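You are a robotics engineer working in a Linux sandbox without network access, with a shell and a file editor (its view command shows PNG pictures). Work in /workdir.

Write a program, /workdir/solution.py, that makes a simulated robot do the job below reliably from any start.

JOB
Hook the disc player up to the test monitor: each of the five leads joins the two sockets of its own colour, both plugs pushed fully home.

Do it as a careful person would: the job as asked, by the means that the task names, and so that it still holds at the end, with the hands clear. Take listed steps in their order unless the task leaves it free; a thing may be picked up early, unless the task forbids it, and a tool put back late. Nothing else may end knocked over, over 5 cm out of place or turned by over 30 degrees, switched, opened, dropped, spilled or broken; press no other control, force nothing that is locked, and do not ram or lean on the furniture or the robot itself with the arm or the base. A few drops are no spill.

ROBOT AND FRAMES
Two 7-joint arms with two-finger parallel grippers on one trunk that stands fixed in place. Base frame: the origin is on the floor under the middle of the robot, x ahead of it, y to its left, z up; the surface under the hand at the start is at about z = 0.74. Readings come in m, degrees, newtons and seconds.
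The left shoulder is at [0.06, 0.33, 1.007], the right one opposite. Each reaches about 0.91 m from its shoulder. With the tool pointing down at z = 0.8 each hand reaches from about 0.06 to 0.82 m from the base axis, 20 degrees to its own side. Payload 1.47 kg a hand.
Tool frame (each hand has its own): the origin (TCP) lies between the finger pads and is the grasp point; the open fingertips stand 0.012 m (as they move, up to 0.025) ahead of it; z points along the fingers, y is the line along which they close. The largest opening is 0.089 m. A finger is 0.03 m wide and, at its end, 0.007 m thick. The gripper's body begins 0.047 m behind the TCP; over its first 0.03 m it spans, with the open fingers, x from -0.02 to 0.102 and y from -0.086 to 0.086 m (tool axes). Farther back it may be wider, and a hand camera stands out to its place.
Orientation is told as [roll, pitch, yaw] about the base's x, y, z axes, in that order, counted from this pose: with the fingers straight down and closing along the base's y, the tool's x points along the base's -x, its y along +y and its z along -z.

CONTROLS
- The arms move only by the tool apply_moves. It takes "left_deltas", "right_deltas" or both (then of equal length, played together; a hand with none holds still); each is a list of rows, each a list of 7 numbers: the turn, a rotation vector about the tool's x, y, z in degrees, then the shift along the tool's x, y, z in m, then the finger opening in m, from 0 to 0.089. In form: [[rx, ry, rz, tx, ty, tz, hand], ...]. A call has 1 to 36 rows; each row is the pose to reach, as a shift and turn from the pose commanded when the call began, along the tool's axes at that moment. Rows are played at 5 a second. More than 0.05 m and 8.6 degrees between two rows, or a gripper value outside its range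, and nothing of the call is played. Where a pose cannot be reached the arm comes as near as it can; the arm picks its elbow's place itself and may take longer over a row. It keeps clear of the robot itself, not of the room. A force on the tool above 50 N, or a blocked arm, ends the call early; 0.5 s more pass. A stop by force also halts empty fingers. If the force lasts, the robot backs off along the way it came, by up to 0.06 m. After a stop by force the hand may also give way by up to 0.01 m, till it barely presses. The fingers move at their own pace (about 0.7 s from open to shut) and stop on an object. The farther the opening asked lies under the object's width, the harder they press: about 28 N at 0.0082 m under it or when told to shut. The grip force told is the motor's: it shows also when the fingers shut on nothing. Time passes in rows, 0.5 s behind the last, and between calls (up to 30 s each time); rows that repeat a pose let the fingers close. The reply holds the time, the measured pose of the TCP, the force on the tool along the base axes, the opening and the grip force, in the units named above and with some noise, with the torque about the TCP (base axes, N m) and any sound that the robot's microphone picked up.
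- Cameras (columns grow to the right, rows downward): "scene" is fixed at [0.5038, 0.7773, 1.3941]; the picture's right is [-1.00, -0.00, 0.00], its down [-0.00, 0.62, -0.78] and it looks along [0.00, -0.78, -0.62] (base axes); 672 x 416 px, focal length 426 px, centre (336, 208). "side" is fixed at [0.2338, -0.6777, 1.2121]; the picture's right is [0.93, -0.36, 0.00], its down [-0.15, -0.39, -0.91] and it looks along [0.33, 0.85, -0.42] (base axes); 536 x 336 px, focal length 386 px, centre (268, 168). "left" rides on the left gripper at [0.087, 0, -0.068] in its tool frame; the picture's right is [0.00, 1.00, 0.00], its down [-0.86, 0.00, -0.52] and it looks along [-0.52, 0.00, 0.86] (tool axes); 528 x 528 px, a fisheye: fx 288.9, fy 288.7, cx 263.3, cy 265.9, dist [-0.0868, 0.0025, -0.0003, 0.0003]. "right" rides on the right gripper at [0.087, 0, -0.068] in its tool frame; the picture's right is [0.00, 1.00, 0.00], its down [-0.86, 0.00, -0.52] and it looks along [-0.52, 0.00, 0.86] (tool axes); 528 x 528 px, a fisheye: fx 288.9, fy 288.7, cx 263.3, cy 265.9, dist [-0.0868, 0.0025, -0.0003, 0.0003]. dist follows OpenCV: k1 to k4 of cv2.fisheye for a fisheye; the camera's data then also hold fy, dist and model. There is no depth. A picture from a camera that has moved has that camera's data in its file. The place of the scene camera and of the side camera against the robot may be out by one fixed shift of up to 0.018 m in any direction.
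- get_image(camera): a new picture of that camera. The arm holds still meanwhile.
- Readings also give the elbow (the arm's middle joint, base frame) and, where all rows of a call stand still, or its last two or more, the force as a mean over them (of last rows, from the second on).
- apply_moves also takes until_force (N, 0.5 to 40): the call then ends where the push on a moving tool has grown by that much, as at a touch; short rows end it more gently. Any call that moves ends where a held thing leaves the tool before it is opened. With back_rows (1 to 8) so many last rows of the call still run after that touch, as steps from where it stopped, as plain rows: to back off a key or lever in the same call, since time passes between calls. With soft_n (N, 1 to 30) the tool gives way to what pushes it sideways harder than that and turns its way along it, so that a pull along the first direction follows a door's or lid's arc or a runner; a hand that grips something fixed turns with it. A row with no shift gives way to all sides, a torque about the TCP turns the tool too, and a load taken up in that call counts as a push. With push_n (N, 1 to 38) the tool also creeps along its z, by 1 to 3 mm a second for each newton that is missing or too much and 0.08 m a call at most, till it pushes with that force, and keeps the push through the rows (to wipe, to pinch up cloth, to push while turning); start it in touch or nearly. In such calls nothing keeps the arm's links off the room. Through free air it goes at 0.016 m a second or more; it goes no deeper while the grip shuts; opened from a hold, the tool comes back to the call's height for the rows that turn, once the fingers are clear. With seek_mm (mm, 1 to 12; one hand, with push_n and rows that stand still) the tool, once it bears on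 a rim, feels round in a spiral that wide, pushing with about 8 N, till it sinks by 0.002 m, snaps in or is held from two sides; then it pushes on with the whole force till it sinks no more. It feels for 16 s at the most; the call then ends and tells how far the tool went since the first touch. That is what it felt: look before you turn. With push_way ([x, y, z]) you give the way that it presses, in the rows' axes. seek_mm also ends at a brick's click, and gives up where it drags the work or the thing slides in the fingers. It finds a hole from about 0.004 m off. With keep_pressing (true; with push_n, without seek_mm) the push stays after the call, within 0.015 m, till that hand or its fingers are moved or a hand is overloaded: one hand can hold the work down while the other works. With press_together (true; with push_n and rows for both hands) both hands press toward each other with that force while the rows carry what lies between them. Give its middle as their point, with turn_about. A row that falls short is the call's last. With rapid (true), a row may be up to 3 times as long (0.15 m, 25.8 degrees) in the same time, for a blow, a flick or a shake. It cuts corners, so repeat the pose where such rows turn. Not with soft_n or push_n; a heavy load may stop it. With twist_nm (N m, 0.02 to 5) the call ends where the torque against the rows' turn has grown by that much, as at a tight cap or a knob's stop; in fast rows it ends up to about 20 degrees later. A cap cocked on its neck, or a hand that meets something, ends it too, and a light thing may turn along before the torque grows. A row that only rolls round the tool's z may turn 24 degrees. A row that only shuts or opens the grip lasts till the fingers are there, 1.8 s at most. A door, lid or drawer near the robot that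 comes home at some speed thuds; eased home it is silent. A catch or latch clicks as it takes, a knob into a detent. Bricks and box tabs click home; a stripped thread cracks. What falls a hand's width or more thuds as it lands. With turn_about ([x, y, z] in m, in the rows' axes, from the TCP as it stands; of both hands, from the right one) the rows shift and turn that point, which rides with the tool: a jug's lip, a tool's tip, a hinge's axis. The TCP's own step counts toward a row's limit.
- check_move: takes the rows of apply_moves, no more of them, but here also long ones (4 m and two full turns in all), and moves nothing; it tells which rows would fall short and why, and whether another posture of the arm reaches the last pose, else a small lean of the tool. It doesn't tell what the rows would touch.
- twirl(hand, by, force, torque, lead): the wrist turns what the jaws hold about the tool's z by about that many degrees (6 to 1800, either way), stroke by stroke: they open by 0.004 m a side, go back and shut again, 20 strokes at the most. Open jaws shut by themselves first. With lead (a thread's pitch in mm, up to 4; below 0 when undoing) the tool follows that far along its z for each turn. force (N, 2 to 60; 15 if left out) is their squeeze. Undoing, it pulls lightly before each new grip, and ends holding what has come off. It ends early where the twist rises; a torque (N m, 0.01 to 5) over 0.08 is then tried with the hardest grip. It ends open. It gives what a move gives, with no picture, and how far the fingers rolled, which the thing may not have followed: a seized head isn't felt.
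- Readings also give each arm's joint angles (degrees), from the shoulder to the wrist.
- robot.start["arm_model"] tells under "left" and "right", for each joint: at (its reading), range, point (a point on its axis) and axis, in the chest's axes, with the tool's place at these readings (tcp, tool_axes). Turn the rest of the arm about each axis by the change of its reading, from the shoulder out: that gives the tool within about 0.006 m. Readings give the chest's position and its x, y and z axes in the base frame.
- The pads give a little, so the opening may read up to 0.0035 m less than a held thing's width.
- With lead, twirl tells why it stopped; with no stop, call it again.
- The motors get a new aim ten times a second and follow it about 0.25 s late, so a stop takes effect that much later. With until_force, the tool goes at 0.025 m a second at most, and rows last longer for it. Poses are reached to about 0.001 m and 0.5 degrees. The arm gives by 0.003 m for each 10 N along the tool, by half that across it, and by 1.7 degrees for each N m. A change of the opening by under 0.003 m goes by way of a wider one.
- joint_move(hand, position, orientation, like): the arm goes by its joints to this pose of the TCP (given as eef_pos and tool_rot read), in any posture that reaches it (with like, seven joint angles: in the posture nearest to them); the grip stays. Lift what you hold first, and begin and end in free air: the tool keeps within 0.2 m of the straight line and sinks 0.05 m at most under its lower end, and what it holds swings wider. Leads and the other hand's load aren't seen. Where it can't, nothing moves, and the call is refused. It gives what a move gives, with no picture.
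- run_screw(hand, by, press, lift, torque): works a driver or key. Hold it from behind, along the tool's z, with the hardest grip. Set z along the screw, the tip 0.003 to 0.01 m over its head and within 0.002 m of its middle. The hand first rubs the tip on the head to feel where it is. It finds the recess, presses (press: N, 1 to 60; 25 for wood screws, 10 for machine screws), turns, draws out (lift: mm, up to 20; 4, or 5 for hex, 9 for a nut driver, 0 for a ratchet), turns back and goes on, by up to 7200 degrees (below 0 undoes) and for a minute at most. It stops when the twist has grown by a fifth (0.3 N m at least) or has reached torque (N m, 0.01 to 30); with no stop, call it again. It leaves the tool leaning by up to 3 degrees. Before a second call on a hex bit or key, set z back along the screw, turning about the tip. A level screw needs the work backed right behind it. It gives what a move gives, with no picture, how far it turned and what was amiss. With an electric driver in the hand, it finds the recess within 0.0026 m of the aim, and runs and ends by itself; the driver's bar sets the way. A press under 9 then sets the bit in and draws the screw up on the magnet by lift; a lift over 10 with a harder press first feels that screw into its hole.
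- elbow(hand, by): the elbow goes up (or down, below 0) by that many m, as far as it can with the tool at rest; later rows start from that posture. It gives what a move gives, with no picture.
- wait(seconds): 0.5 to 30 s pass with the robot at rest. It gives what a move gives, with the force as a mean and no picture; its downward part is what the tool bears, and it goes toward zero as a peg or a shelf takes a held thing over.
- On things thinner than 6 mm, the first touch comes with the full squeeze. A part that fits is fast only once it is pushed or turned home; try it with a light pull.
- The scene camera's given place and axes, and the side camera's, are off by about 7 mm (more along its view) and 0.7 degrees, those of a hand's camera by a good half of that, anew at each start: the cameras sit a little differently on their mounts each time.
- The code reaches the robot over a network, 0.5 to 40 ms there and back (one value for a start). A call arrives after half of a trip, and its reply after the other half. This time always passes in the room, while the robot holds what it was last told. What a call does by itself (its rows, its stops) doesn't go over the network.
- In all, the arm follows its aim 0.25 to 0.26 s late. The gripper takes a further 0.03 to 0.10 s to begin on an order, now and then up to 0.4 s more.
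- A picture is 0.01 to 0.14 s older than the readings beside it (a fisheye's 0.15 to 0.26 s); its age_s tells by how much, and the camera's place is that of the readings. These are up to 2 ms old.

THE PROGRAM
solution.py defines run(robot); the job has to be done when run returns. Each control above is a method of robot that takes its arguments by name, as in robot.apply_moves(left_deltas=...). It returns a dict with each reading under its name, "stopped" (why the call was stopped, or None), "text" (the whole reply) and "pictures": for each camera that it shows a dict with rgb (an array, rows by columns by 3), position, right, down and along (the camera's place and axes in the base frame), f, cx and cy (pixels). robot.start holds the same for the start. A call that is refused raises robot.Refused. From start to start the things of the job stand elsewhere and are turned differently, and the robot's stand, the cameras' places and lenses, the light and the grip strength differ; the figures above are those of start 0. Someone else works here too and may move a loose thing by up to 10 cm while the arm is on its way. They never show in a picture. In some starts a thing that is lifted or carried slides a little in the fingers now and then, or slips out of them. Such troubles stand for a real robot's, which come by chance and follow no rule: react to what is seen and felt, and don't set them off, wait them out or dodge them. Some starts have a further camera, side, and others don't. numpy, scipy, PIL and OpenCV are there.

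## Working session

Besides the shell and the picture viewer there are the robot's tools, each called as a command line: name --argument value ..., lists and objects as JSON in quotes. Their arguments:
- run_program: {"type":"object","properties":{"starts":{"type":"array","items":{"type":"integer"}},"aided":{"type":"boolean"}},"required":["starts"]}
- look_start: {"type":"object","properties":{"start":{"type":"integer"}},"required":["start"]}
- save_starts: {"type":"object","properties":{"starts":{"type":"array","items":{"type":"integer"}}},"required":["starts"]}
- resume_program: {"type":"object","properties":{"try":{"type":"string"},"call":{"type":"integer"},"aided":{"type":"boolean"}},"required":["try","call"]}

Start 0 reads:
time: 0.0
left_eef_pos: [0.4194, 0.1958, 1.0631]
left_tool_rot: [0.0, 0.0, 0.1]
left_force: [-0.4, 0.1, -0.4]
left_moment: [-0.01, -0.01, 0.01]
left_width: 0.089
left_gripper_force: 0.1
left_joint angles: [85.3, -32.9, -49.4, 118.7, -24.5, 84.6, -136.6]
left_elbow: [0.0882, 0.4637, 1.2738]
right_eef_pos: [0.3713, -0.1247, 1.1049]
right_tool_rot: [0.0, 0.0, 0.0]
right_force: [-0.2, 0.6, -0.1]
right_moment: [-0.01, -0.01, -0.02]
right_width: 0.0887
right_gripper_force: 0.0
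right_joint angles: [58.4, -21.5, -19.8, 114.2, -7.1, 86.1, -139.6]
right_elbow: [0.0445, -0.3932, 1.2981]
chest position: [-0.0001, -0.0002, 1.0069]
chest axes: [[1.0, 0.0004, 0.0], [-0.0004, 1.0, 0.0], [0.0, 0.0, 1.0]]
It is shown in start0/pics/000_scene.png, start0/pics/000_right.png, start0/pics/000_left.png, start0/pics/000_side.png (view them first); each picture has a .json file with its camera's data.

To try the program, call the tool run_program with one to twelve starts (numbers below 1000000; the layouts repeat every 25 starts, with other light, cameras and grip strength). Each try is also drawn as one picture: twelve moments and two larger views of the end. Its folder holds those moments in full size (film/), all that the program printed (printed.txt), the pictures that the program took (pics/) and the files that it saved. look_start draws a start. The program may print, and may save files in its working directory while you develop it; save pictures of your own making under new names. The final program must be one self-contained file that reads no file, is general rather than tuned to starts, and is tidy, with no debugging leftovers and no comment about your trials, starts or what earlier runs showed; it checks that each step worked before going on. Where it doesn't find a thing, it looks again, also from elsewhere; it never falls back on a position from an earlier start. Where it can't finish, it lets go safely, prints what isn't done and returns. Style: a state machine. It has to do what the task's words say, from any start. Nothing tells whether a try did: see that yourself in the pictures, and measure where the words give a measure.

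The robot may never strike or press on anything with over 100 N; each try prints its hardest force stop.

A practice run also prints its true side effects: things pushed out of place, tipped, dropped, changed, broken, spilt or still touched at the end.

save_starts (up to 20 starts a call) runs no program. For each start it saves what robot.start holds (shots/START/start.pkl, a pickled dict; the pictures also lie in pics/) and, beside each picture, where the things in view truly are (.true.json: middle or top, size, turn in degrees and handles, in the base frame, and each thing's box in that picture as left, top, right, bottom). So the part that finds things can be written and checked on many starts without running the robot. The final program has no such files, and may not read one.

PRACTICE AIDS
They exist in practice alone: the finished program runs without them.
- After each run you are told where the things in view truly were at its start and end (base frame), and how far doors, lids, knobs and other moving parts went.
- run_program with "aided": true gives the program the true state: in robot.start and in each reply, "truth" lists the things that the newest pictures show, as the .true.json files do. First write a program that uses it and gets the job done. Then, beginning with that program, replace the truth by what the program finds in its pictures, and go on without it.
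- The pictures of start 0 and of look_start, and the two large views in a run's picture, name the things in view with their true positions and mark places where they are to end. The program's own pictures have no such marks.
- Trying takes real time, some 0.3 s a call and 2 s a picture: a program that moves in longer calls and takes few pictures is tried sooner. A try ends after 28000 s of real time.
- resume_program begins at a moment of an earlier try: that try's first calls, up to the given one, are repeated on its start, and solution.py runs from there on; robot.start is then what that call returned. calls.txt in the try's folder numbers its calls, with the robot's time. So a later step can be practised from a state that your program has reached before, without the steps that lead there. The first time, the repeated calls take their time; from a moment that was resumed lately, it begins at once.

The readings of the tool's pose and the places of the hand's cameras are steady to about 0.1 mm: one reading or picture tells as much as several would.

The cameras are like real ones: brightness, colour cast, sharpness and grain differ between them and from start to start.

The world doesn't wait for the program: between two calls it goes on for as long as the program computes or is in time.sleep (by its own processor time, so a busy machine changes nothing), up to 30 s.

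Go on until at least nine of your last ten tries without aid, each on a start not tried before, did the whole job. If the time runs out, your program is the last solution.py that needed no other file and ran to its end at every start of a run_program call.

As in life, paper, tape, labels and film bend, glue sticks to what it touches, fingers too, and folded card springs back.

```bash
cd /workdir; ls -laR . | head -50; cat start0/pics/*.json; nproc; free -g; python3 -V; pip list 2>/dev/null
```

```text
.:
total 16
drwxr-xr-x  4 agent agent 4096 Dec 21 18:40 .
drwxr-xr-x 22 root  root  4096 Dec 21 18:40 ..
drwxr-xr-x  2 agent agent 4096 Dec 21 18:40 pics
drwxr-xr-x  3 agent agent 4096 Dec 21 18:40 start0

./pics:
total 8
drwxr-xr-x 2 agent agent 4096 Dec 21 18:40 .
drwxr-xr-x 4 agent agent 4096 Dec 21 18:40 ..

./start0:
total 12
drwxr-xr-x 3 agent agent 4096 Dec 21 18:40 .
drwxr-xr-x 4 agent agent 4096 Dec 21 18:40 ..
drwxr-xr-x 2 agent agent 4096 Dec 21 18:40 pics

./start0/pics:
total 1344
drwxr-xr-x 2 agent agent   4096 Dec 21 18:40 .
drwxr-xr-x 3 agent agent   4096 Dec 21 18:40 ..
-rw-r--r-- 1 agent agent    272 Jan  1  1970 000_left.json
-rw-r--r-- 1 agent agent 347180 Jan  1  1970 000_left.png
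-rw-r--r-- 1 agent agent    273 Jan  1  1970 000_right.json
-rw-r--r-- 1 agent agent 351811 Jan  1  1970 000_right.png
-rw-r--r-- 1 agent agent    196 Jan  1  1970 000_scene.json
-rw-r--r-- 1 agent agent 397549 Jan  1  1970 000_scene.png
-rw-r--r-- 1 agent agent    198 Jan  1  1970 000_side.json
-rw-r--r-- 1 agent agent 248205 Jan  1  1970 000_side.png
{"position": [0.3336, 0.1958, 1.1307], "right": [-0.0003, 1.0, 0.0008], "down": [0.8563, -0.0002, 0.5164], "along": [0.5164, 0.0009, -0.8563], "f": 288.9, "cx": 263.3, "cy": 265.9, "fy": 288.7, "dist": [-0.0868, 0.0025, -0.0003, 0.0003], "model": "fisheye", "age_s": 0.23}{"position": [0.2852, -0.1241, 1.1732], "right": [0.0004, 1.0, 0.0005], "down": [0.8569, -0.0005, 0.5156], "along": [0.5156, 0.0003, -0.8569], "f": 288.9, "cx": 263.3, "cy": 265.9, "fy": 288.7, "dist": [-0.0868, 0.0025, -0.0003, 0.0003], "model": "fisheye", "age_s": 0.237}{"position": [0.5038, 0.7773, 1.3941], "right": [-1.0, -0.0031, 0.0], "down": [-0.0019, 0.6247, -0.7809], "along": [0.0024, -0.7809, -0.6247], "f": 426.5, "cx": 336.0, "cy": 208.0, "age_s": 0.025}{"position": [0.2338, -0.6777, 1.2121], "right": [0.932, -0.3625, 0.0], "down": [-0.1513, -0.3891, -0.9087], "along": [0.3294, 0.8469, -0.4175], "f": 385.7, "cx": 268.0, "cy": 168.0, "age_s": 0.015}2
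               total        used        free      shared  buff/cache   available
Mem:               3           0           3           0           0           3
Swap:              0           0           0
Python 3.13.15
```

View /workdir/start0/pics/000_scene.png

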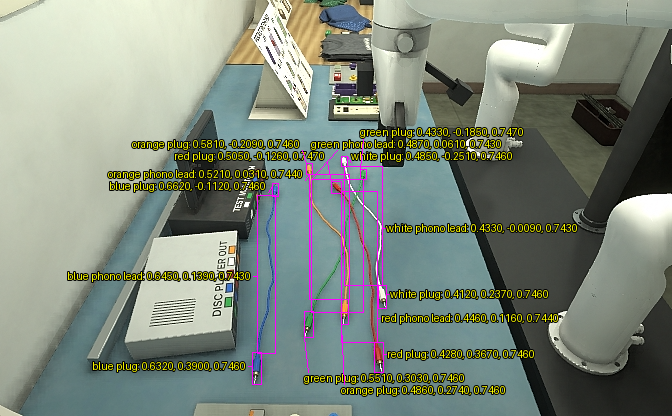

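View /workdir/start0/pics/000_right.png

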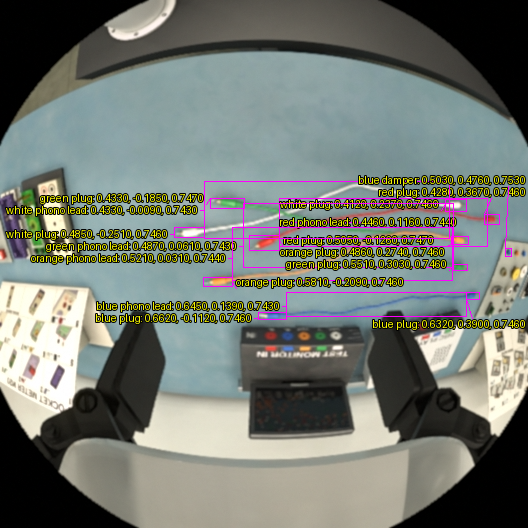

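View /workdir/start0/pics/000_left.png

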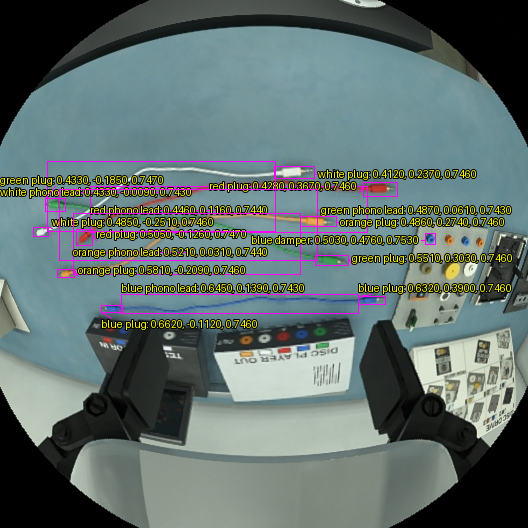

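View /workdir/start0/pics/000_side.png

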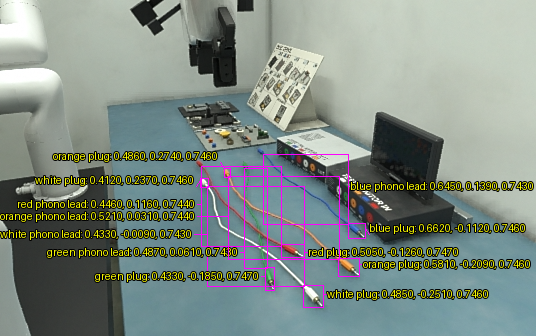

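save_starts --starts '[0,1,2,3,4,5,6,7,8,9,10,11,12]'

```text
shots/0: start.pkl, pics/000_scene.true.json, pics/000_right.true.json, pics/000_left.true.json, pics/000_side.true.json
shots/1: start.pkl, pics/000_scene.true.json, pics/000_right.true.json, pics/000_left.true.json, pics/000_side.true.json
shots/2: start.pkl, pics/000_scene.true.json, pics/000_right.true.json, pics/000_left.true.json, pics/000_side.true.json
shots/3: start.pkl, pics/000_scene.true.json, pics/000_right.true.json, pics/000_left.true.json, pics/000_side.true.json
shots/4: start.pkl, pics/000_scene.true.json, pics/000_right.true.json, pics/000_left.true.json, pics/000_side.true.json
shots/5: start.pkl, pics/000_scene.true.json, pics/000_right.true.json, pics/000_left.true.json, pics/000_side.true.json
shots/6: start.pkl, pics/000_scene.true.json, pics/000_right.true.json, pics/000_left.true.json, pics/000_side.true.json
shots/7: start.pkl, pics/000_scene.true.json, pics/000_right.true.json, pics/000_left.true.json, pics/000_side.true.json
shots/8: start.pkl, pics/000_scene.true.json, pics/000_right.true.json, pics/000_left.true.json, pics/000_side.true.json
shots/9: start.pkl, pics/000_scene.true.json, pics/000_right.true.json, pics/000_left.true.json, pics/000_side.true.json
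shots/10: start.pkl, pics/000_scene.true.json, pics/000_right.true.json, pics/000_left.true.json, pics/000_side.true.json
shots/11: start.pkl, pics/000_scene.true.json, pics/000_right.true.json, pics/000_left.true.json, pics/000_side.true.json
shots/12: start.pkl, pics/000_scene.true.json, pics/000_right.true.json, pics/000_left.true.json, pics/000_side.true.json
```

```bash
cd /workdir; ls -R shots/0; cat shots/0/pics/000_scene.true.json; echo; python3 -c "
import pickle
d=pickle.load(open('shots/0/start.pkl','rb'))
for k,v in d.items():
    if k=='pictures':
        for c,p in v.items(): print(c,{a:(b if a!='rgb' else b.shape) for a,b in p.items()})
    else: print(k,v)
"; python3 -c "
import numpy,scipy,cv2,PIL; print(numpy.__version__,scipy.__version__,cv2.__version__,PIL.__version__)"; which gcc g++ cc; python3 -c "import matplotlib"; python3 -c "import torch"; python3 -c "import sklearn";python3 -c "import skimage"
```

```text
shots/0:
pics
start.pkl

shots/0/pics:
000_left.json
000_left.png
000_left.true.json
000_right.json
000_right.png
000_right.true.json
000_scene.json
000_scene.png
000_scene.true.json
000_side.json
000_side.png
000_side.true.json
{"time_s": 0.0, "things": [{"name": "red phono lead", "centre": [0.446, 0.116, 0.744], "corners": [[0.431, 0.342, 0.746], [0.493, -0.103, 0.747], [0.493, -0.103, 0.747], [0.431, 0.342, 0.746]], "top_z": 0.747, "box": [341, 191, 377, 342]}, {"name": "red plug", "centre": [0.428, 0.367, 0.746], "size": [0.013, 0.013, 0.055], "yaw": 9.0, "tilt": 90, "foot_top_z": [0.74, 0.753], "box": [374, 342, 383, 372]}, {"name": "red plug", "centre": [0.505, -0.126, 0.747], "size": [0.013, 0.013, 0.055], "yaw": 112.0, "tilt": 89, "foot_top_z": [0.74, 0.753], "box": [331, 181, 341, 193]}, {"name": "white phono lead", "centre": [0.433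, -0.009, 0.743], "corners": [[0.415, 0.211, 0.746], [0.482, -0.226, 0.746], [0.482, -0.226, 0.746], [0.415, 0.211, 0.746]], "top_z": 0.746, "box": [344, 166, 382, 285]}, {"name": "white plug", "centre": [0.412, 0.237, 0.746], "size": [0.013, 0.013, 0.055], "yaw": 16.0, "tilt": 90, "foot_top_z": [0.74, 0.753], "box": [378, 285, 386, 308]}, {"name": "white plug", "centre": [0.485, -0.251, 0.746], "size": [0.013, 0.013, 0.055], "yaw": 44.0, "tilt": 90, "foot_top_z": [0.74, 0.753], "box": [341, 156, 347, 166]}, {"name": "green phono lead", "centre": [0.487, 0.061, 0.743], "corners": [[0.437, -0.16, 0.747], [0.437, -0.16, 0.747], [0.547, 0.278, 0.746], [0.547, 0.278, 0.746]], "top_z": 0.748, "box": [311, 179, 363, 312]}, {"name": "green plug", "centre": [0.551, 0.303, 0.746], "size": [0.013, 0.013, 0.055], "yaw": 1.0, "tilt": 90, "foot_top_z": [0.74, 0.753], "box": [304, 311, 313, 337]}, {"name": "green plug", "centre": [0.433, -0.185, 0.747], "size": [0.013, 0.013, 0.055], "yaw": 75.0, "tilt": 88, "foot_top_z": [0.739, 0.754], "box": [360, 169, 366, 179]}, {"name": "orange phono lead", "centre": [0.521, 0.031, 0.744], "corners": [[0.484, 0.248, 0.746], [0.577, -0.184, 0.746], [0.577, -0.184, 0.746], [0.484, 0.248, 0.746]], "top_z": 0.746, "box": [309, 174, 349, 299]}, {"name": "orange plug", "centre": [0.486, 0.274, 0.746], "size": [0.013, 0.013, 0.055], "yaw": 8.0, "tilt": 90, "foot_top_z": [0.74, 0.753], "box": [341, 299, 348, 324]}, {"name": "orange plug", "centre": [0.581, -0.209, 0.746], "size": [0.013, 0.013, 0.055], "yaw": -180.0, "tilt": 90, "foot_top_z": [0.74, 0.753], "box": [306, 163, 312, 174]}, {"name": "blue phono lead", "centre": [0.645, 0.139, 0.743], "corners": [[0.633, 0.365, 0.746], [0.661, -0.086, 0.746], [0.661, -0.086, 0.746], [0.633, 0.365, 0.746]], "top_z":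 0.746, "box": [257, 195, 275, 353]}, {"name": "blue plug", "centre": [0.632, 0.39, 0.746], "size": [0.013, 0.013, 0.055], "yaw": 14.0, "tilt": 90, "foot_top_z": [0.74, 0.753], "box": [252, 352, 261, 384]}, {"name": "blue plug", "centre": [0.662, -0.112, 0.746], "size": [0.013, 0.013, 0.055], "yaw": 23.0, "tilt": 90, "foot_top_z": [0.74, 0.753], "box": [272, 183, 278, 196]}, {"name": "blue damper", "centre": [0.503, 0.476, 0.753], "size": [0.015, 0.014, 0.011], "yaw": -90.0, "tilt": 0, "foot_top_z": [0.748, 0.759]}]}
stopped None
text time: 0.0
left_eef_pos: [0.4194, 0.1958, 1.0631]
left_tool_rot: [0.0, 0.0, 0.1]
left_force: [-0.4, 0.1, -0.4]
left_moment: [-0.01, -0.01, 0.01]
left_width: 0.089
left_gripper_force: 0.1
left_joint angles: [85.3, -32.9, -49.4, 118.7, -24.5, 84.6, -136.6]
left_elbow: [0.0882, 0.4637, 1.2738]
right_eef_pos: [0.3713, -0.1247, 1.1049]
right_tool_rot: [0.0, 0.0, 0.0]
right_force: [-0.2, 0.6, -0.1]
right_moment: [-0.01, -0.01, -0.02]
right_width: 0.0887
right_gripper_force: 0.0
right_joint angles: [58.4, -21.5, -19.8, 114.2, -7.1, 86.1, -139.6]
right_elbow: [0.0445, -0.3932, 1.2981]
chest position: [-0.0001, -0.0002, 1.0069]
chest axes: [[1.0, 0.0004, 0.0], [-0.0004, 1.0, 0.0], [0.0, 0.0, 1.0]]
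time 0.0
left_eef_pos [0.4194, 0.1958, 1.0631]
left_tool_rot [0.0, 0.0, 0.1]
left_force [-0.4, 0.1, -0.4]
left_moment [-0.01, -0.01, 0.01]
left_width 0.089
left_gripper_force 0.1
left_joint angles [85.3, -32.9, -49.4, 118.7, -24.5, 84.6, -136.6]
left_elbow [0.0882, 0.4637, 1.2738]
right_eef_pos [0.3713, -0.1247, 1.1049]
right_tool_rot [0.0, 0.0, 0.0]
right_force [-0.2, 0.6, -0.1]
right_moment [-0.01, -0.01, -0.02]
right_width 0.0887
right_gripper_force 0.0
right_joint angles [58.4, -21.5, -19.8, 114.2, -7.1, 86.1, -139.6]
right_elbow [0.0445, -0.3932, 1.2981]
chest position [-0.0001, -0.0002, 1.0069]
chest axes [[1.0, 0.0004, 0.0], [-0.0004, 1.0, 0.0], [0.0, 0.0, 1.0]]
scene {'position': array([0.5038, 0.7773, 1.3941]), 'right': array([-1.    , -0.0031,  0.    ]), 'down': array([-0.0019,  0.6247, -0.7809]), 'along': array([ 0.0024, -0.7809, -0.6247]), 'f': 426.5, 'cx': 336.0, 'cy': 208.0, 'age_s': 0.025, 'rgb': (416, 672, 3)}
right {'position': array([ 0.2852, -0.1241,  1.1732]), 'right': array([4.e-04, 1.e+00, 5.e-04]), 'down': array([ 8.569e-01, -5.000e-04,  5.156e-01]), 'along': array([ 5.156e-01,  3.000e-04, -8.569e-01]), 'f': 288.9, 'cx': 263.3, 'cy': 265.9, 'fy': 288.7, 'dist': array([-0.0868,  0.0025, -0.0003,  0.0003]), 'model': 'fisheye', 'age_s': 0.237, 'rgb': (528, 528, 3)}
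left {'position': array([0.3336, 0.1958, 1.1307]), 'right': array([-3.e-04,  1.e+00,  8.e-04]), 'down': array([ 8.563e-01, -2.000e-04,  5.164e-01]), 'along': array([ 0.5164,  0.0009, -0.8563]), 'f': 288.9, 'cx': 263.3, 'cy': 265.9, 'fy': 288.7, 'dist': array([-0.0868,  0.0025, -0.0003,  0.0003]), 'model': 'fisheye', 'age_s': 0.23, 'rgb': (528, 528, 3)}
side {'position': array([ 0.2338, -0.6777,  1.2121]), 'right': array([ 0.932 , -0.3625,  0.    ]), 'down': array([-0.1513, -0.3891, -0.9087]), 'along': array([ 0.3294,  0.8469, -0.4175]), 'f': 385.7, 'cx': 268.0, 'cy': 168.0, 'age_s': 0.015, 'rgb': (336, 536, 3)}
arm_model {'left': {'at': [85.28, -32.89, -49.38, 118.72, -24.49, 84.6, -136.63], 'range': [[-175.0, 175.0], [-116.0, 118.0], [-175.0, 175.0], [-3.0, 181.0], [-175.0, 175.0], [-95.0, 178.0], [-175.0, 175.0]], 'point': [[0.06, 0.33, 0.0], [0.06, 0.33, 0.0], [0.0469, 0.4885, 0.246], [0.089, 0.4632, 0.2646], [0.3639, 0.2481, 0.3028], [0.3639, 0.2481, 0.3028], [0.4192, 0.1959, 0.2058]], 'axis': [[0.0, 0.0, -1.0], [0.9966, 0.0823, 0.0], [0.0447, -0.5411, -0.8398], [0.5963, 0.6888, -0.4121], [-0.7243, 0.6831, 0.0936], [0.6861, 0.7275, 0.0006], [-0.0008, 0.0, 1.0]], 'slides': [False, False, False, False, False, False, False], 'tcp': [0.4194, 0.196, 0.056], 'tool_axes': [[-1.0, -0.0008, -0.0008], [-0.0008, 1.0, 0.0], [0.0008, 0.0, -1.0]]}, 'right': {'at': [58.45, -21.49, -19.78, 114.21, -7.14, 86.14, -139.6], 'range': [[-175.0, 175.0], [-116.0, 118.0], [-175.0, 175.0], [-3.0, 181.0], [-175.0, 175.0], [-95.0, 178.0], [-175.0, 175.0]], 'point': [[0.06, -0.33, 0.0], [0.06, -0.33, 0.0], [0.0038, -0.4215, 0.2726], [0.043, -0.3916, 0.2907], [0.3134, -0.174, 0.3444], [0.3134, -0.174, 0.3444], [0.3712, -0.1247, 0.2474]], 'axis': [[0.0, 0.0, 1.0], [-0.8522, 0.5233, 0.0], [-0.1917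, -0.3121, 0.9305], [-0.6371, 0.7608, 0.124], [0.7595, 0.647, -0.0672], [-0.6485, 0.7613, -0.0001], [0.0001, 0.0, -1.0]], 'slides': [False, False, False, False, False, False, False], 'tcp': [0.3712, -0.1247, 0.0977], 'tool_axes': [[-1.0, -0.0004, -0.0001], [-0.0004, 1.0, 0.0], [0.0001, 0.0, -1.0]]}}
2.3.5 1.16.1 4.12.0 12.3.0which: no gcc in (/usr/local/sbin:/usr/local/bin:/usr/sbin:/usr/bin:/sbin:/bin)
which: no g++ in (/usr/local/sbin:/usr/local/bin:/usr/sbin:/usr/bin:/sbin:/bin)
which: no cc in (/usr/local/sbin:/usr/local/bin:/usr/sbin:/usr/bin:/sbin:/bin)
Traceback (most recent call last):
  File "<string>", line 1, in <module>
    import matplotlib
ModuleNotFoundError: No module named 'matplotlib'
Traceback (most recent call last):
  File "<string>", line 1, in <module>
    import torch
ModuleNotFoundError: No module named 'torch'
Traceback (most recent call last):
  File "<string>", line 1, in <module>
    import sklearn
ModuleNotFoundError: No module named 'sklearn'
Traceback (most recent call last):
  File "<string>", line 1, in <module>
    import skimage
ModuleNotFoundError: No module named 'skimage'
```

save_starts --starts '[13,14,15,16,17,18,19,20,21,22,23,24]'

```text
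shots/13: start.pkl, pics/000_scene.true.json, pics/000_right.true.json, pics/000_left.true.json, pics/000_side.true.json
shots/14: start.pkl, pics/000_scene.true.json, pics/000_right.true.json, pics/000_left.true.json, pics/000_side.true.json
shots/15: start.pkl, pics/000_scene.true.json, pics/000_right.true.json, pics/000_left.true.json, pics/000_side.true.json
shots/16: start.pkl, pics/000_scene.true.json, pics/000_right.true.json, pics/000_left.true.json, pics/000_side.true.json
shots/17: start.pkl, pics/000_scene.true.json, pics/000_right.true.json, pics/000_left.true.json, pics/000_side.true.json
shots/18: start.pkl, pics/000_scene.true.json, pics/000_right.true.json, pics/000_left.true.json, pics/000_side.true.json
shots/19: start.pkl, pics/000_scene.true.json, pics/000_right.true.json, pics/000_left.true.json, pics/000_side.true.json
shots/20: start.pkl, pics/000_scene.true.json, pics/000_right.true.json, pics/000_left.true.json, pics/000_side.true.json
shots/21: start.pkl, pics/000_scene.true.json, pics/000_right.true.json, pics/000_left.true.json, pics/000_side.true.json
shots/22: start.pkl, pics/000_scene.true.json, pics/000_right.true.json, pics/000_left.true.json, pics/000_side.true.json
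shots/23: start.pkl, pics/000_scene.true.json, pics/000_right.true.json, pics/000_left.true.json, pics/000_side.true.json
shots/24: start.pkl, pics/000_scene.true.json, pics/000_right.true.json, pics/000_left.true.json, pics/000_side.true.json
```

```bash
cd /workdir; mkdir -p v; cat > mont.py <<'E'
import pickle,cv2,numpy as np,sys
def mont(ims,cols):
    h=max(i.shape[0] for i in ims);w=max(i.shape[1] for i in ims)
    rows=(len(ims)+cols-1)//cols
    M=np.zeros((rows*h,cols*w,3),np.uint8)
    for k,i in enumerate(ims):
        M[k//cols*h:k//cols*h+i.shape[0],k%cols*w:k%cols*w+i.shape[1]]=i
    return M
if __name__=='__main__':
  for cam in ['scene','left','right']:
    for a in (0,6):
        ims=[]
        for s in range(a,a+6):
            d=pickle.load(open(f'shots/{s}/start.pkl','rb'))
            ims.append(d['pictures'][cam]['rgb'][...,::-1])
        cv2.imwrite(f'v/m_{cam}_{a}.png',mont(ims,3))
E
python3 mont.py
```

```text
(no output)
```

View /workdir/v/m_scene_0.png

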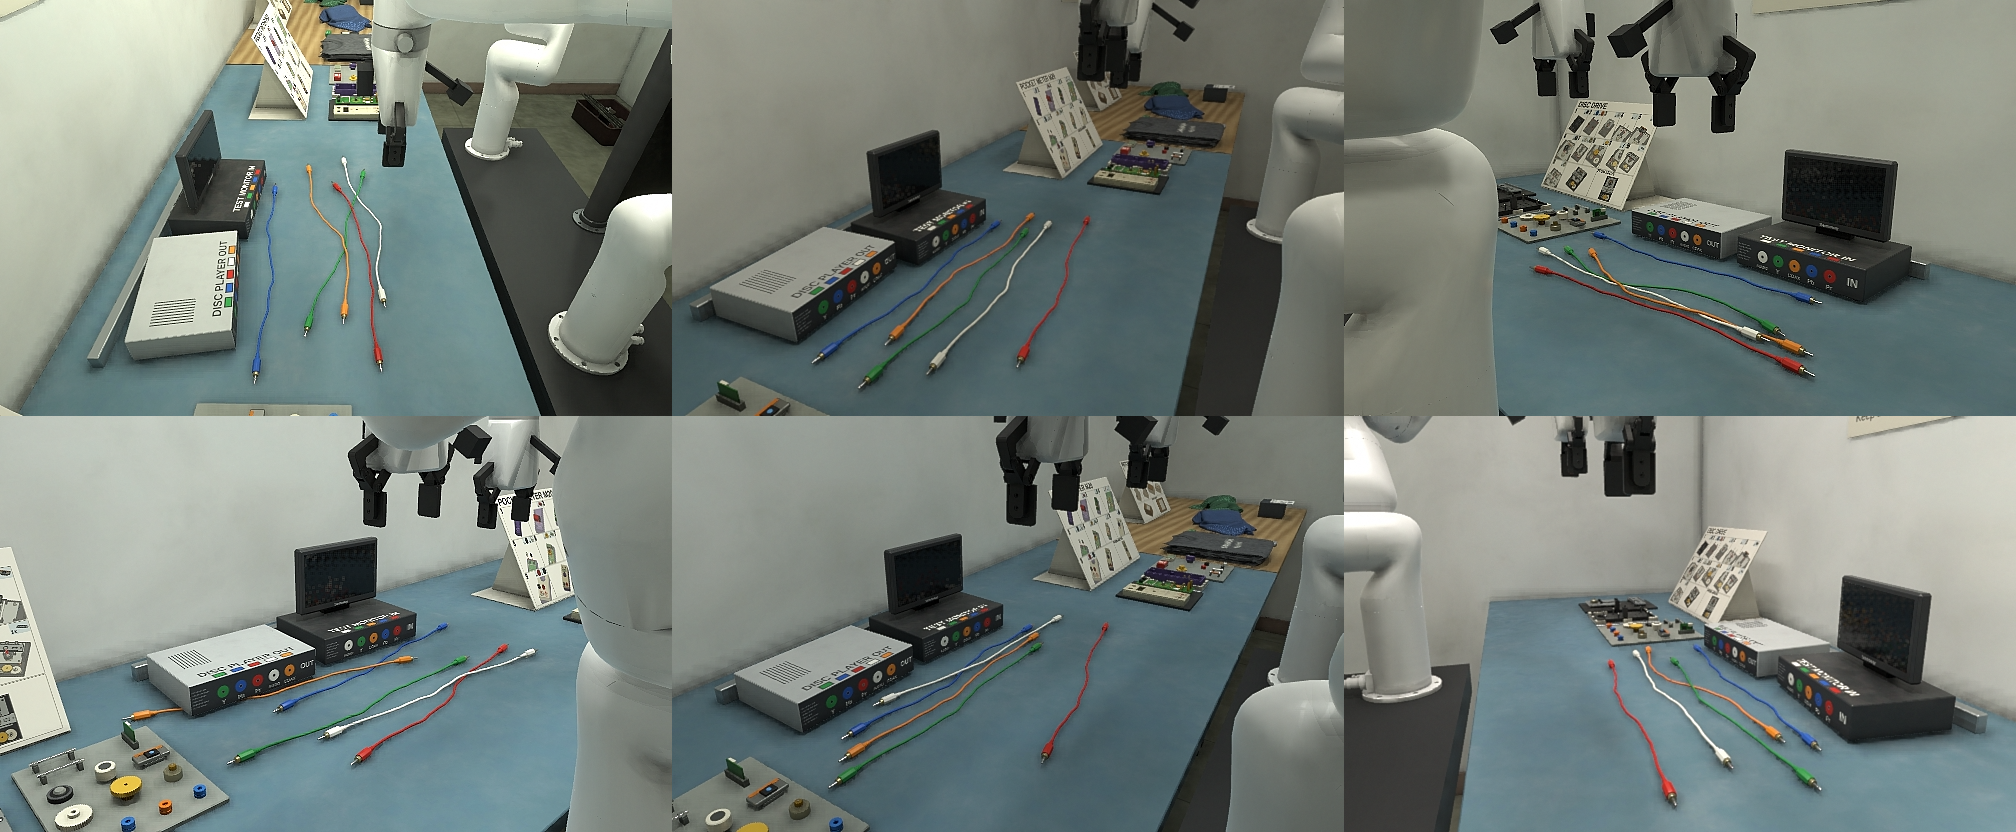

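View /workdir/v/m_left_0.png

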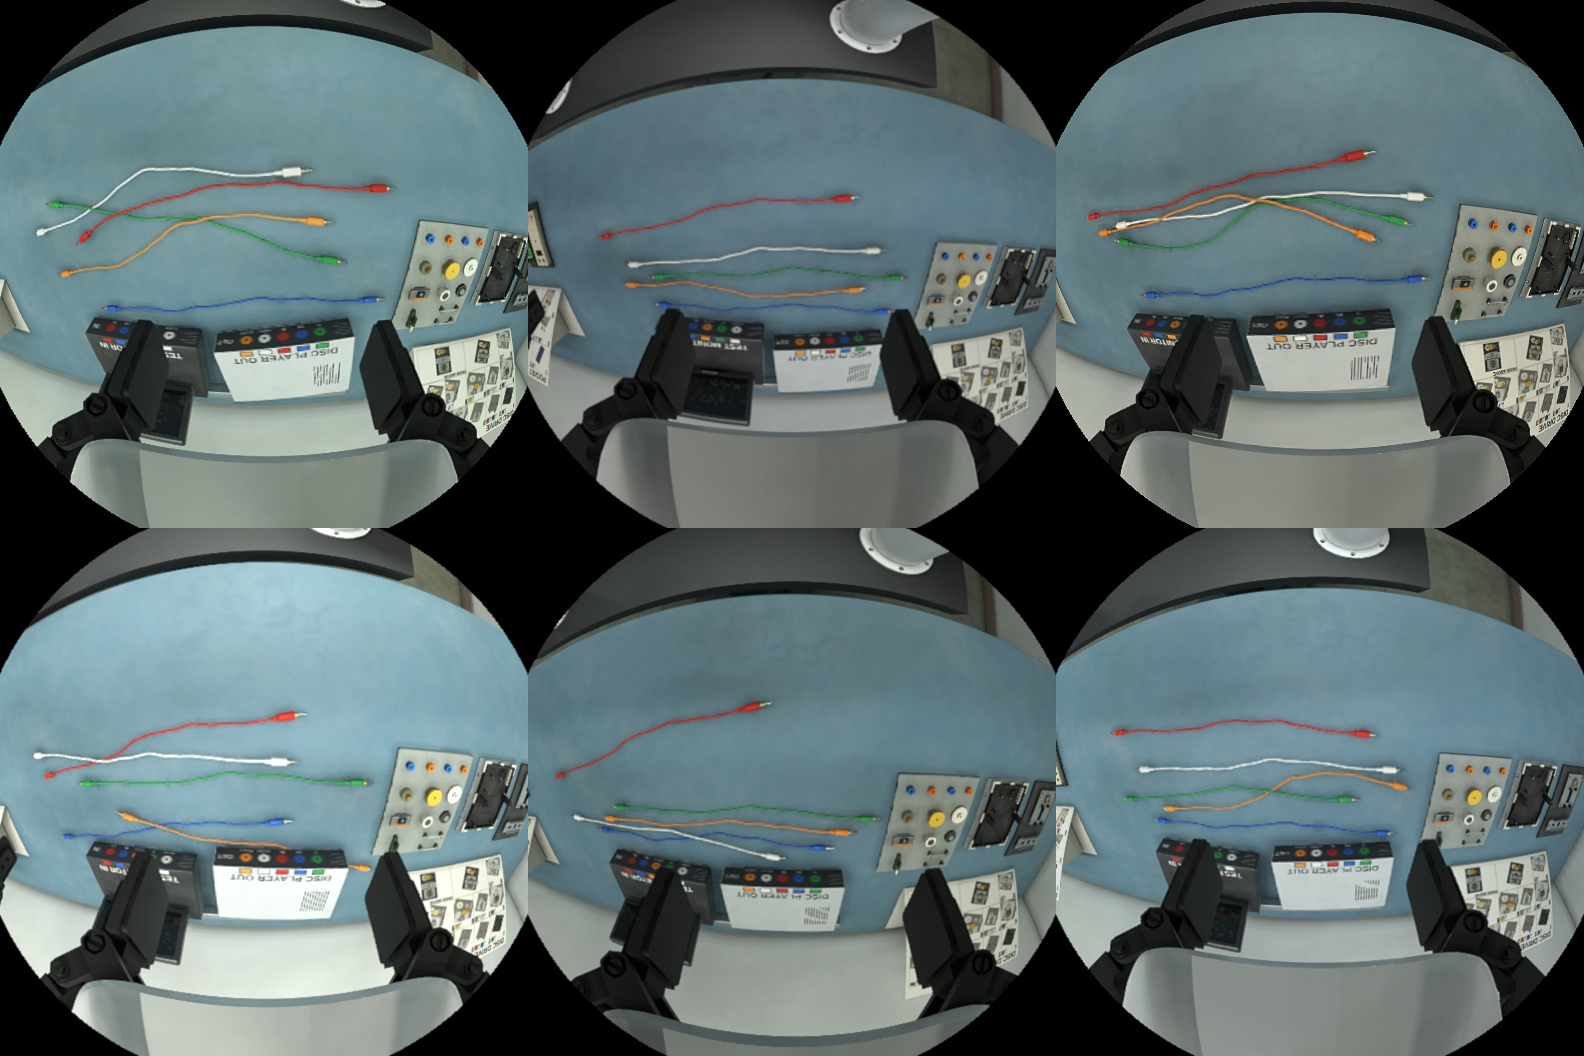

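```bash
cd /workdir; cat > lst.py <<'E'
import json,glob,pickle,numpy as np
names=set()
for s in range(25):
    th={}
    for f in glob.glob(f'shots/{s}/pics/*.true.json'):
        for t in json.load(open(f))['things']:
            th[(t['name'],tuple(t['centre']))]=t
            names.add(t['name'])
    d=pickle.load(open(f'shots/{s}/start.pkl','rb'))
    print(s,list(d['pictures']),d['left_eef_pos'],d['right_eef_pos'],d['chest position'], d['pictures']['scene']['position'])
    o=''
    for c in ['white','red','green','orange','blue']:
        ps=sorted([k[1] for k in th if k[0]==c+' plug'],key=lambda p:p[1])
        o+=c[0]+':'+' '.join('(%.3f,%.3f,%.3f)'%p for p in ps)+' '
    print('   ',o)
print(names)
E
python3 lst.py
python3 - <<'E'
import pickle,cv2,numpy as np
from mont import mont
for a in (0,1):
    ims=[]
    for s in range(6+a*10,min(25,6+a*10+10)):
        d=pickle.load(open(f'shots/{s}/start.pkl','rb'))
        im=d['pictures']['left']['rgb'][100:420,:,::-1].copy()
        cv2.putText(im,str(s),(10,30),0,1,(0,255,255),2)
        ims.append(im)
    cv2.imwrite(f'v/m_l{a}.png',mont(ims,3))
E
```

```text
0 ['scene', 'right', 'left', 'side'] [0.4194, 0.1958, 1.0631] [0.3713, -0.1247, 1.1049] [-0.0001, -0.0002, 1.0069] [0.5038 0.7773 1.3941]
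    w:(0.485,-0.251,0.746) (0.412,0.237,0.746) r:(0.505,-0.126,0.747) (0.428,0.367,0.746) g:(0.433,-0.185,0.747) (0.551,0.303,0.746) o:(0.581,-0.209,0.746) (0.486,0.274,0.746) b:(0.662,-0.112,0.746) (0.632,0.390,0.746) 
1 ['scene', 'right', 'left', 'side'] [0.3356, 0.2018, 1.1356] [0.3762, -0.1091, 1.082] [-0.0, 0.0001, 1.007] [0.172  0.8288 1.2116]
    w:(0.527,-0.139,0.746) (0.496,0.363,0.746) r:(0.456,-0.201,0.746) (0.395,0.298,0.746) g:(0.558,-0.079,0.746) (0.559,0.423,0.746) o:(0.581,-0.163,0.746) (0.587,0.337,0.746) b:(0.634,-0.090,0.746) (0.650,0.413,0.746) 
2 ['scene', 'right', 'left', 'side'] [0.4438, 0.1315, 1.0588] [0.4209, -0.1925, 1.0332] [-0.0001, 0.0001, 1.0069] [-0.0031 -0.6321  1.0842]
    w:(0.503,-0.229,0.746) (0.469,0.273,0.746) r:(0.476,-0.315,0.746) (0.414,0.183,0.746) g:(0.537,-0.233,0.746) (0.509,0.248,0.746) o:(0.514,-0.288,0.746) (0.535,0.202,0.746) b:(0.657,-0.206,0.746) (0.611,0.295,0.746) 
3 ['scene', 'right', 'left', 'side'] [0.4033, 0.2269, 1.0864] [0.4556, -0.0808, 1.0389] [-0.0, -0.0, 1.0069] [-0.0592  0.7556  1.2014]
    w:(0.471,-0.249,0.746) (0.506,0.253,0.746) r:(0.522,-0.231,0.746) (0.432,0.262,0.746) g:(0.543,-0.117,0.746) (0.542,0.386,0.746) o:(0.616,-0.038,0.747) (0.752,0.445,0.746) b:(0.687,-0.246,0.746) (0.622,0.253,0.746) 
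4 ['scene', 'right', 'left', 'side'] [0.3522, 0.1714, 1.111] [0.3511, -0.1737, 1.1099] [0.0, 0.0002, 1.007] [0.0911 0.6529 1.2107]
    w:(0.589,-0.364,0.746) (0.664,0.132,0.746) r:(0.473,-0.381,0.746) (0.365,0.110,0.746) g:(0.553,-0.196,0.746) (0.569,0.307,0.746) o:(0.583,-0.240,0.746) (0.600,0.263,0.746) b:(0.619,-0.275,0.746) (0.639,0.224,0.746) 
5 ['scene', 'right', 'left', 'side'] [0.373, 0.2744, 1.1305] [0.3801, -0.094, 1.0875] [-0.0001, -0.0001, 1.0072] [ 0.2537 -0.6354  1.0655]
    w:(0.501,-0.096,0.746) (0.511,0.407,0.746) r:(0.409,-0.149,0.746) (0.444,0.352,0.746) g:(0.575,-0.174,0.746) (0.575,0.328,0.746) o:(0.599,-0.055,0.746) (0.546,0.430,0.746) b:(0.635,-0.091,0.746) (0.659,0.411,0.746) 
6 ['scene', 'right', 'left', 'side'] [0.4259, 0.1811, 1.0762] [0.4191, -0.1964, 1.0815] [0.0002, -0.0001, 1.0069] [0.0357 0.5332 1.2662]
    w:(0.461,-0.360,0.746) (0.419,0.141,0.746) r:(0.508,-0.327,0.746) (0.457,0.174,0.746) g:(0.643,-0.381,0.746) (0.622,0.122,0.746) o:(0.608,-0.272,0.746) (0.670,0.228,0.746) b:(0.638,-0.275,0.746) (0.630,0.216,0.746) 
7 ['scene', 'right', 'left', 'side'] [0.4027, 0.2284, 1.0504] [0.4836, -0.1057, 1.0301] [-0.0001, -0.0002, 1.007] [ 0.306  -0.6533  1.208 ]
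    w:(0.497,-0.048,0.747) (0.468,0.449,0.746) r:(0.575,-0.206,0.746) (0.461,0.277,0.746) g:(0.665,-0.179,0.746) (0.569,0.305,0.747) o:(0.572,-0.071,0.746) (0.606,0.431,0.746) b:(0.606,-0.126,0.746) (0.651,0.374,0.746) 
8 ['scene', 'right', 'left', 'side'] [0.4438, 0.3061, 1.0434] [0.4514, -0.1015, 1.0353] [-0.0001, 0.0, 1.007] [ 0.1009 -0.6834  1.1132]
    w:(0.472,-0.134,0.746) (0.422,0.350,0.746) r:(0.538,-0.278,0.746) (0.474,0.210,0.746) g:(0.562,-0.133,0.746) (0.525,0.369,0.746) o:(0.604,-0.120,0.746) (0.595,0.383,0.746) b:(0.648,-0.113,0.746) (0.674,0.390,0.746) 
9 ['scene', 'right', 'left', 'side'] [0.3606, 0.1527, 1.1346] [0.3723, -0.1212, 1.1064] [-0.0001, -0.0001, 1.007] [0.1054 0.7047 1.09  ]
    w:(0.441,-0.300,0.746) (0.522,0.197,0.746) r:(0.404,-0.220,0.746) (0.473,0.278,0.746) g:(0.657,-0.285,0.746) (0.650,0.218,0.746) o:(0.559,-0.233,0.746) (0.607,0.260,0.746) b:(0.622,-0.188,0.746) (0.561,0.309,0.746) 
10 ['scene', 'right', 'left', 'side'] [0.3913, 0.2472, 1.1264] [0.4391, -0.1462, 1.0618] [-0.0, 0.0001, 1.007] [0.0063 0.7147 1.139 ]
    w:(0.399,-0.219,0.746) (0.496,0.274,0.746) r:(0.445,-0.187,0.746) (0.429,0.315,0.746) g:(0.590,-0.225,0.746) (0.559,0.277,0.746) o:(0.603,-0.102,0.746) (0.583,0.401,0.746) b:(0.655,-0.164,0.746) (0.628,0.339,0.746) 
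11 ['scene', 'right', 'left', 'side'] [0.4371, 0.4408, 1.1054] [0.3858, -0.0667, 1.1134] [0.0001, -0.0002, 1.0072] [0.041  0.8155 1.117 ]
    w:(0.609,-0.138,0.746) (0.608,0.356,0.746) r:(0.558,-0.146,0.746) (0.653,0.338,0.746) g:(0.474,-0.073,0.746) (0.536,0.426,0.746) o:(0.677,-0.160,0.746) (0.579,0.326,0.746) b:(0.627,-0.069,0.747) (0.673,0.429,0.746) 
12 ['scene', 'right', 'left', 'side'] [0.4455, 0.2646, 1.0792] [0.4222, -0.1898, 1.0626] [0.0, -0.0002, 1.0069] [ 0.8561 -0.745   1.7952]
    w:(0.540,-0.287,0.746) (0.553,0.216,0.746) r:(0.428,-0.280,0.746) (0.488,0.219,0.746) g:(0.590,-0.269,0.746) (0.592,0.234,0.746) o:(0.624,-0.192,0.746) (0.625,0.311,0.746) b:(0.716,-0.271,0.746) (0.677,0.231,0.746) 
13 ['scene', 'right', 'left', 'side'] [0.3603, 0.1533, 1.1192] [0.3585, -0.1581, 1.1091] [-0.0002, 0.0, 1.007] [ 0.3995 -0.8491  1.0644]
    w:(0.491,-0.214,0.746) (0.497,0.289,0.746) r:(0.482,-0.365,0.746) (0.397,0.131,0.746) g:(0.581,-0.351,0.746) (0.537,0.149,0.746) o:(0.543,-0.317,0.746) (0.584,0.178,0.746) b:(0.689,-0.290,0.746) (0.647,0.212,0.746) 
14 ['scene', 'right', 'left', 'side'] [0.4152, 0.2049, 1.0813] [0.3805, -0.0919, 1.065] [-0.0001, -0.0, 1.0071] [-0.0152  0.6945  1.1298]
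    w:(0.489,-0.250,0.746) (0.507,0.248,0.746) r:(0.548,-0.233,0.746) (0.445,0.255,0.746) g:(0.636,-0.230,0.746) (0.550,0.260,0.746) o:(0.571,-0.110,0.747) (0.567,0.388,0.746) b:(0.667,-0.108,0.746) (0.595,0.384,0.746) 
15 ['scene', 'right', 'left', 'side'] [0.3396, 0.1949, 1.1353] [0.3794, -0.0962, 1.1044] [0.0, 0.0001, 1.0069] [ 0.1834 -0.681   1.1926]
    w:(0.553,-0.250,0.746) (0.522,0.252,0.746) r:(0.471,-0.203,0.746) (0.346,0.285,0.746) g:(0.633,-0.269,0.746) (0.656,0.229,0.746) o:(0.587,-0.124,0.746) (0.548,0.378,0.746) b:(0.663,-0.122,0.746) (0.631,0.360,0.746) 
16 ['scene', 'right', 'left', 'side'] [0.4168, 0.2016, 1.0429] [0.4464, -0.123, 1.0371] [-0.0001, -0.0002, 1.0069] [0.2442 0.7757 1.1752]
    w:(0.496,-0.176,0.746) (0.462,0.326,0.746) r:(0.407,-0.272,0.746) (0.442,0.229,0.746) g:(0.610,-0.272,0.746) (0.571,0.230,0.746) o:(0.533,-0.198,0.746) (0.594,0.301,0.746) b:(0.639,-0.179,0.746) (0.640,0.324,0.746) 
17 ['scene', 'right', 'left', 'side'] [0.3577, 0.1594, 1.1229] [0.3618, -0.15, 1.0832] [-0.0, -0.0, 1.0069] [0.3993 0.7886 1.2005]
    w:(0.475,-0.274,0.746) (0.361,0.211,0.746) r:(0.438,-0.214,0.746) (0.414,0.288,0.746) g:(0.544,-0.217,0.746) (0.497,0.283,0.746) o:(0.675,-0.264,0.746) (0.607,0.229,0.746) b:(0.615,-0.192,0.746) (0.640,0.303,0.746) 
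18 ['scene', 'right', 'left', 'side'] [0.3593, 0.2918, 1.0965] [0.3879, -0.0544, 1.084] [0.0, -0.0, 1.0069] [0.1197 0.8094 1.0981]
    w:(0.458,-0.100,0.746) (0.504,0.401,0.746) r:(0.440,-0.241,0.746) (0.437,0.262,0.746) g:(0.533,-0.087,0.746) (0.544,0.416,0.746) o:(0.690,-0.184,0.746) (0.604,0.310,0.746) b:(0.610,-0.173,0.746) (0.671,0.325,0.746) 
19 ['scene', 'right', 'left', 'side'] [0.3704, 0.2776, 1.0962] [0.3843, -0.075, 1.0553] [-0.0001, 0.0001, 1.0069] [ 0.2265 -0.6697  1.0875]
    w:(0.436,-0.187,0.746) (0.508,0.311,0.746) r:(0.394,-0.181,0.746) (0.460,0.317,0.746) g:(0.544,-0.120,0.746) (0.545,0.383,0.746) o:(0.675,-0.190,0.746) (0.655,0.313,0.746) b:(0.633,-0.109,0.746) (0.613,0.394,0.746) 
20 ['scene', 'right', 'left', 'side'] [0.3504, 0.1749, 1.0955] [0.3806, -0.0924, 1.0722] [-0.0002, -0.0001, 1.0068] [0.0454 0.6716 1.2539]
    w:(0.440,-0.220,0.746) (0.452,0.282,0.746) r:(0.566,-0.256,0.746) (0.474,0.228,0.746) g:(0.477,-0.209,0.746) (0.553,0.286,0.746) o:(0.569,-0.163,0.746) (0.495,0.328,0.746) b:(0.691,-0.256,0.746) (0.626,0.243,0.746) 
21 ['scene', 'right', 'left', 'side'] [0.4206, 0.192, 1.0285] [0.4369, -0.1528, 1.0383] [-0.0001, -0.0002, 1.0069] [ 0.0693 -0.7185  1.1457]
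    w:(0.431,-0.189,0.746) (0.516,0.297,0.746) r:(0.520,-0.304,0.746) (0.413,0.188,0.746) g:(0.624,-0.269,0.746) (0.671,0.226,0.746) o:(0.602,-0.191,0.746) (0.605,0.312,0.746) b:(0.730,-0.300,0.746) (0.624,0.193,0.746) 
22 ['scene', 'right', 'left', 'side'] [0.3893, 0.2501, 1.0685] [0.3824, -0.0842, 1.068] [0.0, -0.0001, 1.0069] [ 0.2248 -0.7104  1.1022]
    w:(0.446,-0.205,0.746) (0.509,0.294,0.746) r:(0.480,-0.153,0.746) (0.456,0.347,0.746) g:(0.530,-0.248,0.746) (0.659,0.228,0.747) o:(0.645,-0.249,0.746) (0.599,0.251,0.746) b:(0.670,-0.121,0.746) (0.613,0.377,0.746) 
23 ['scene', 'right', 'left', 'side'] [0.3773, 0.1051, 1.0831] [0.4088, -0.2172, 1.061] [-0.0, -0.0002, 1.007] [0.2473 0.6956 1.2003]
    w:(0.514,-0.231,0.746) (0.436,0.266,0.746) r:(0.445,-0.364,0.746) (0.382,0.135,0.746) g:(0.577,-0.318,0.746) (0.619,0.177,0.746) o:(0.604,-0.221,0.746) (0.581,0.277,0.746) b:(0.641,-0.246,0.746) (0.638,0.257,0.746) 
24 ['scene', 'right', 'left', 'side'] [0.4457, 0.2179, 1.0428] [0.354, -0.1674, 1.104] [0.0001, -0.0001, 1.0069] [ 0.0778 -0.7475  1.0738]
    w:(0.514,-0.170,0.746) (0.488,0.333,0.746) r:(0.491,-0.306,0.746) (0.429,0.193,0.746) g:(0.602,-0.284,0.746) (0.614,0.219,0.746) o:(0.531,-0.272,0.746) (0.572,0.229,0.746) b:(0.633,-0.107,0.746) (0.761,0.379,0.746) 
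{'red phono lead', 'blue plug', 'orange phono lead', 'red plug', 'green phono lead', 'orange plug', 'test monitor', 'blue phono lead', 'green plug', 'blue damper', 'white plug', 'white phono lead'}
```

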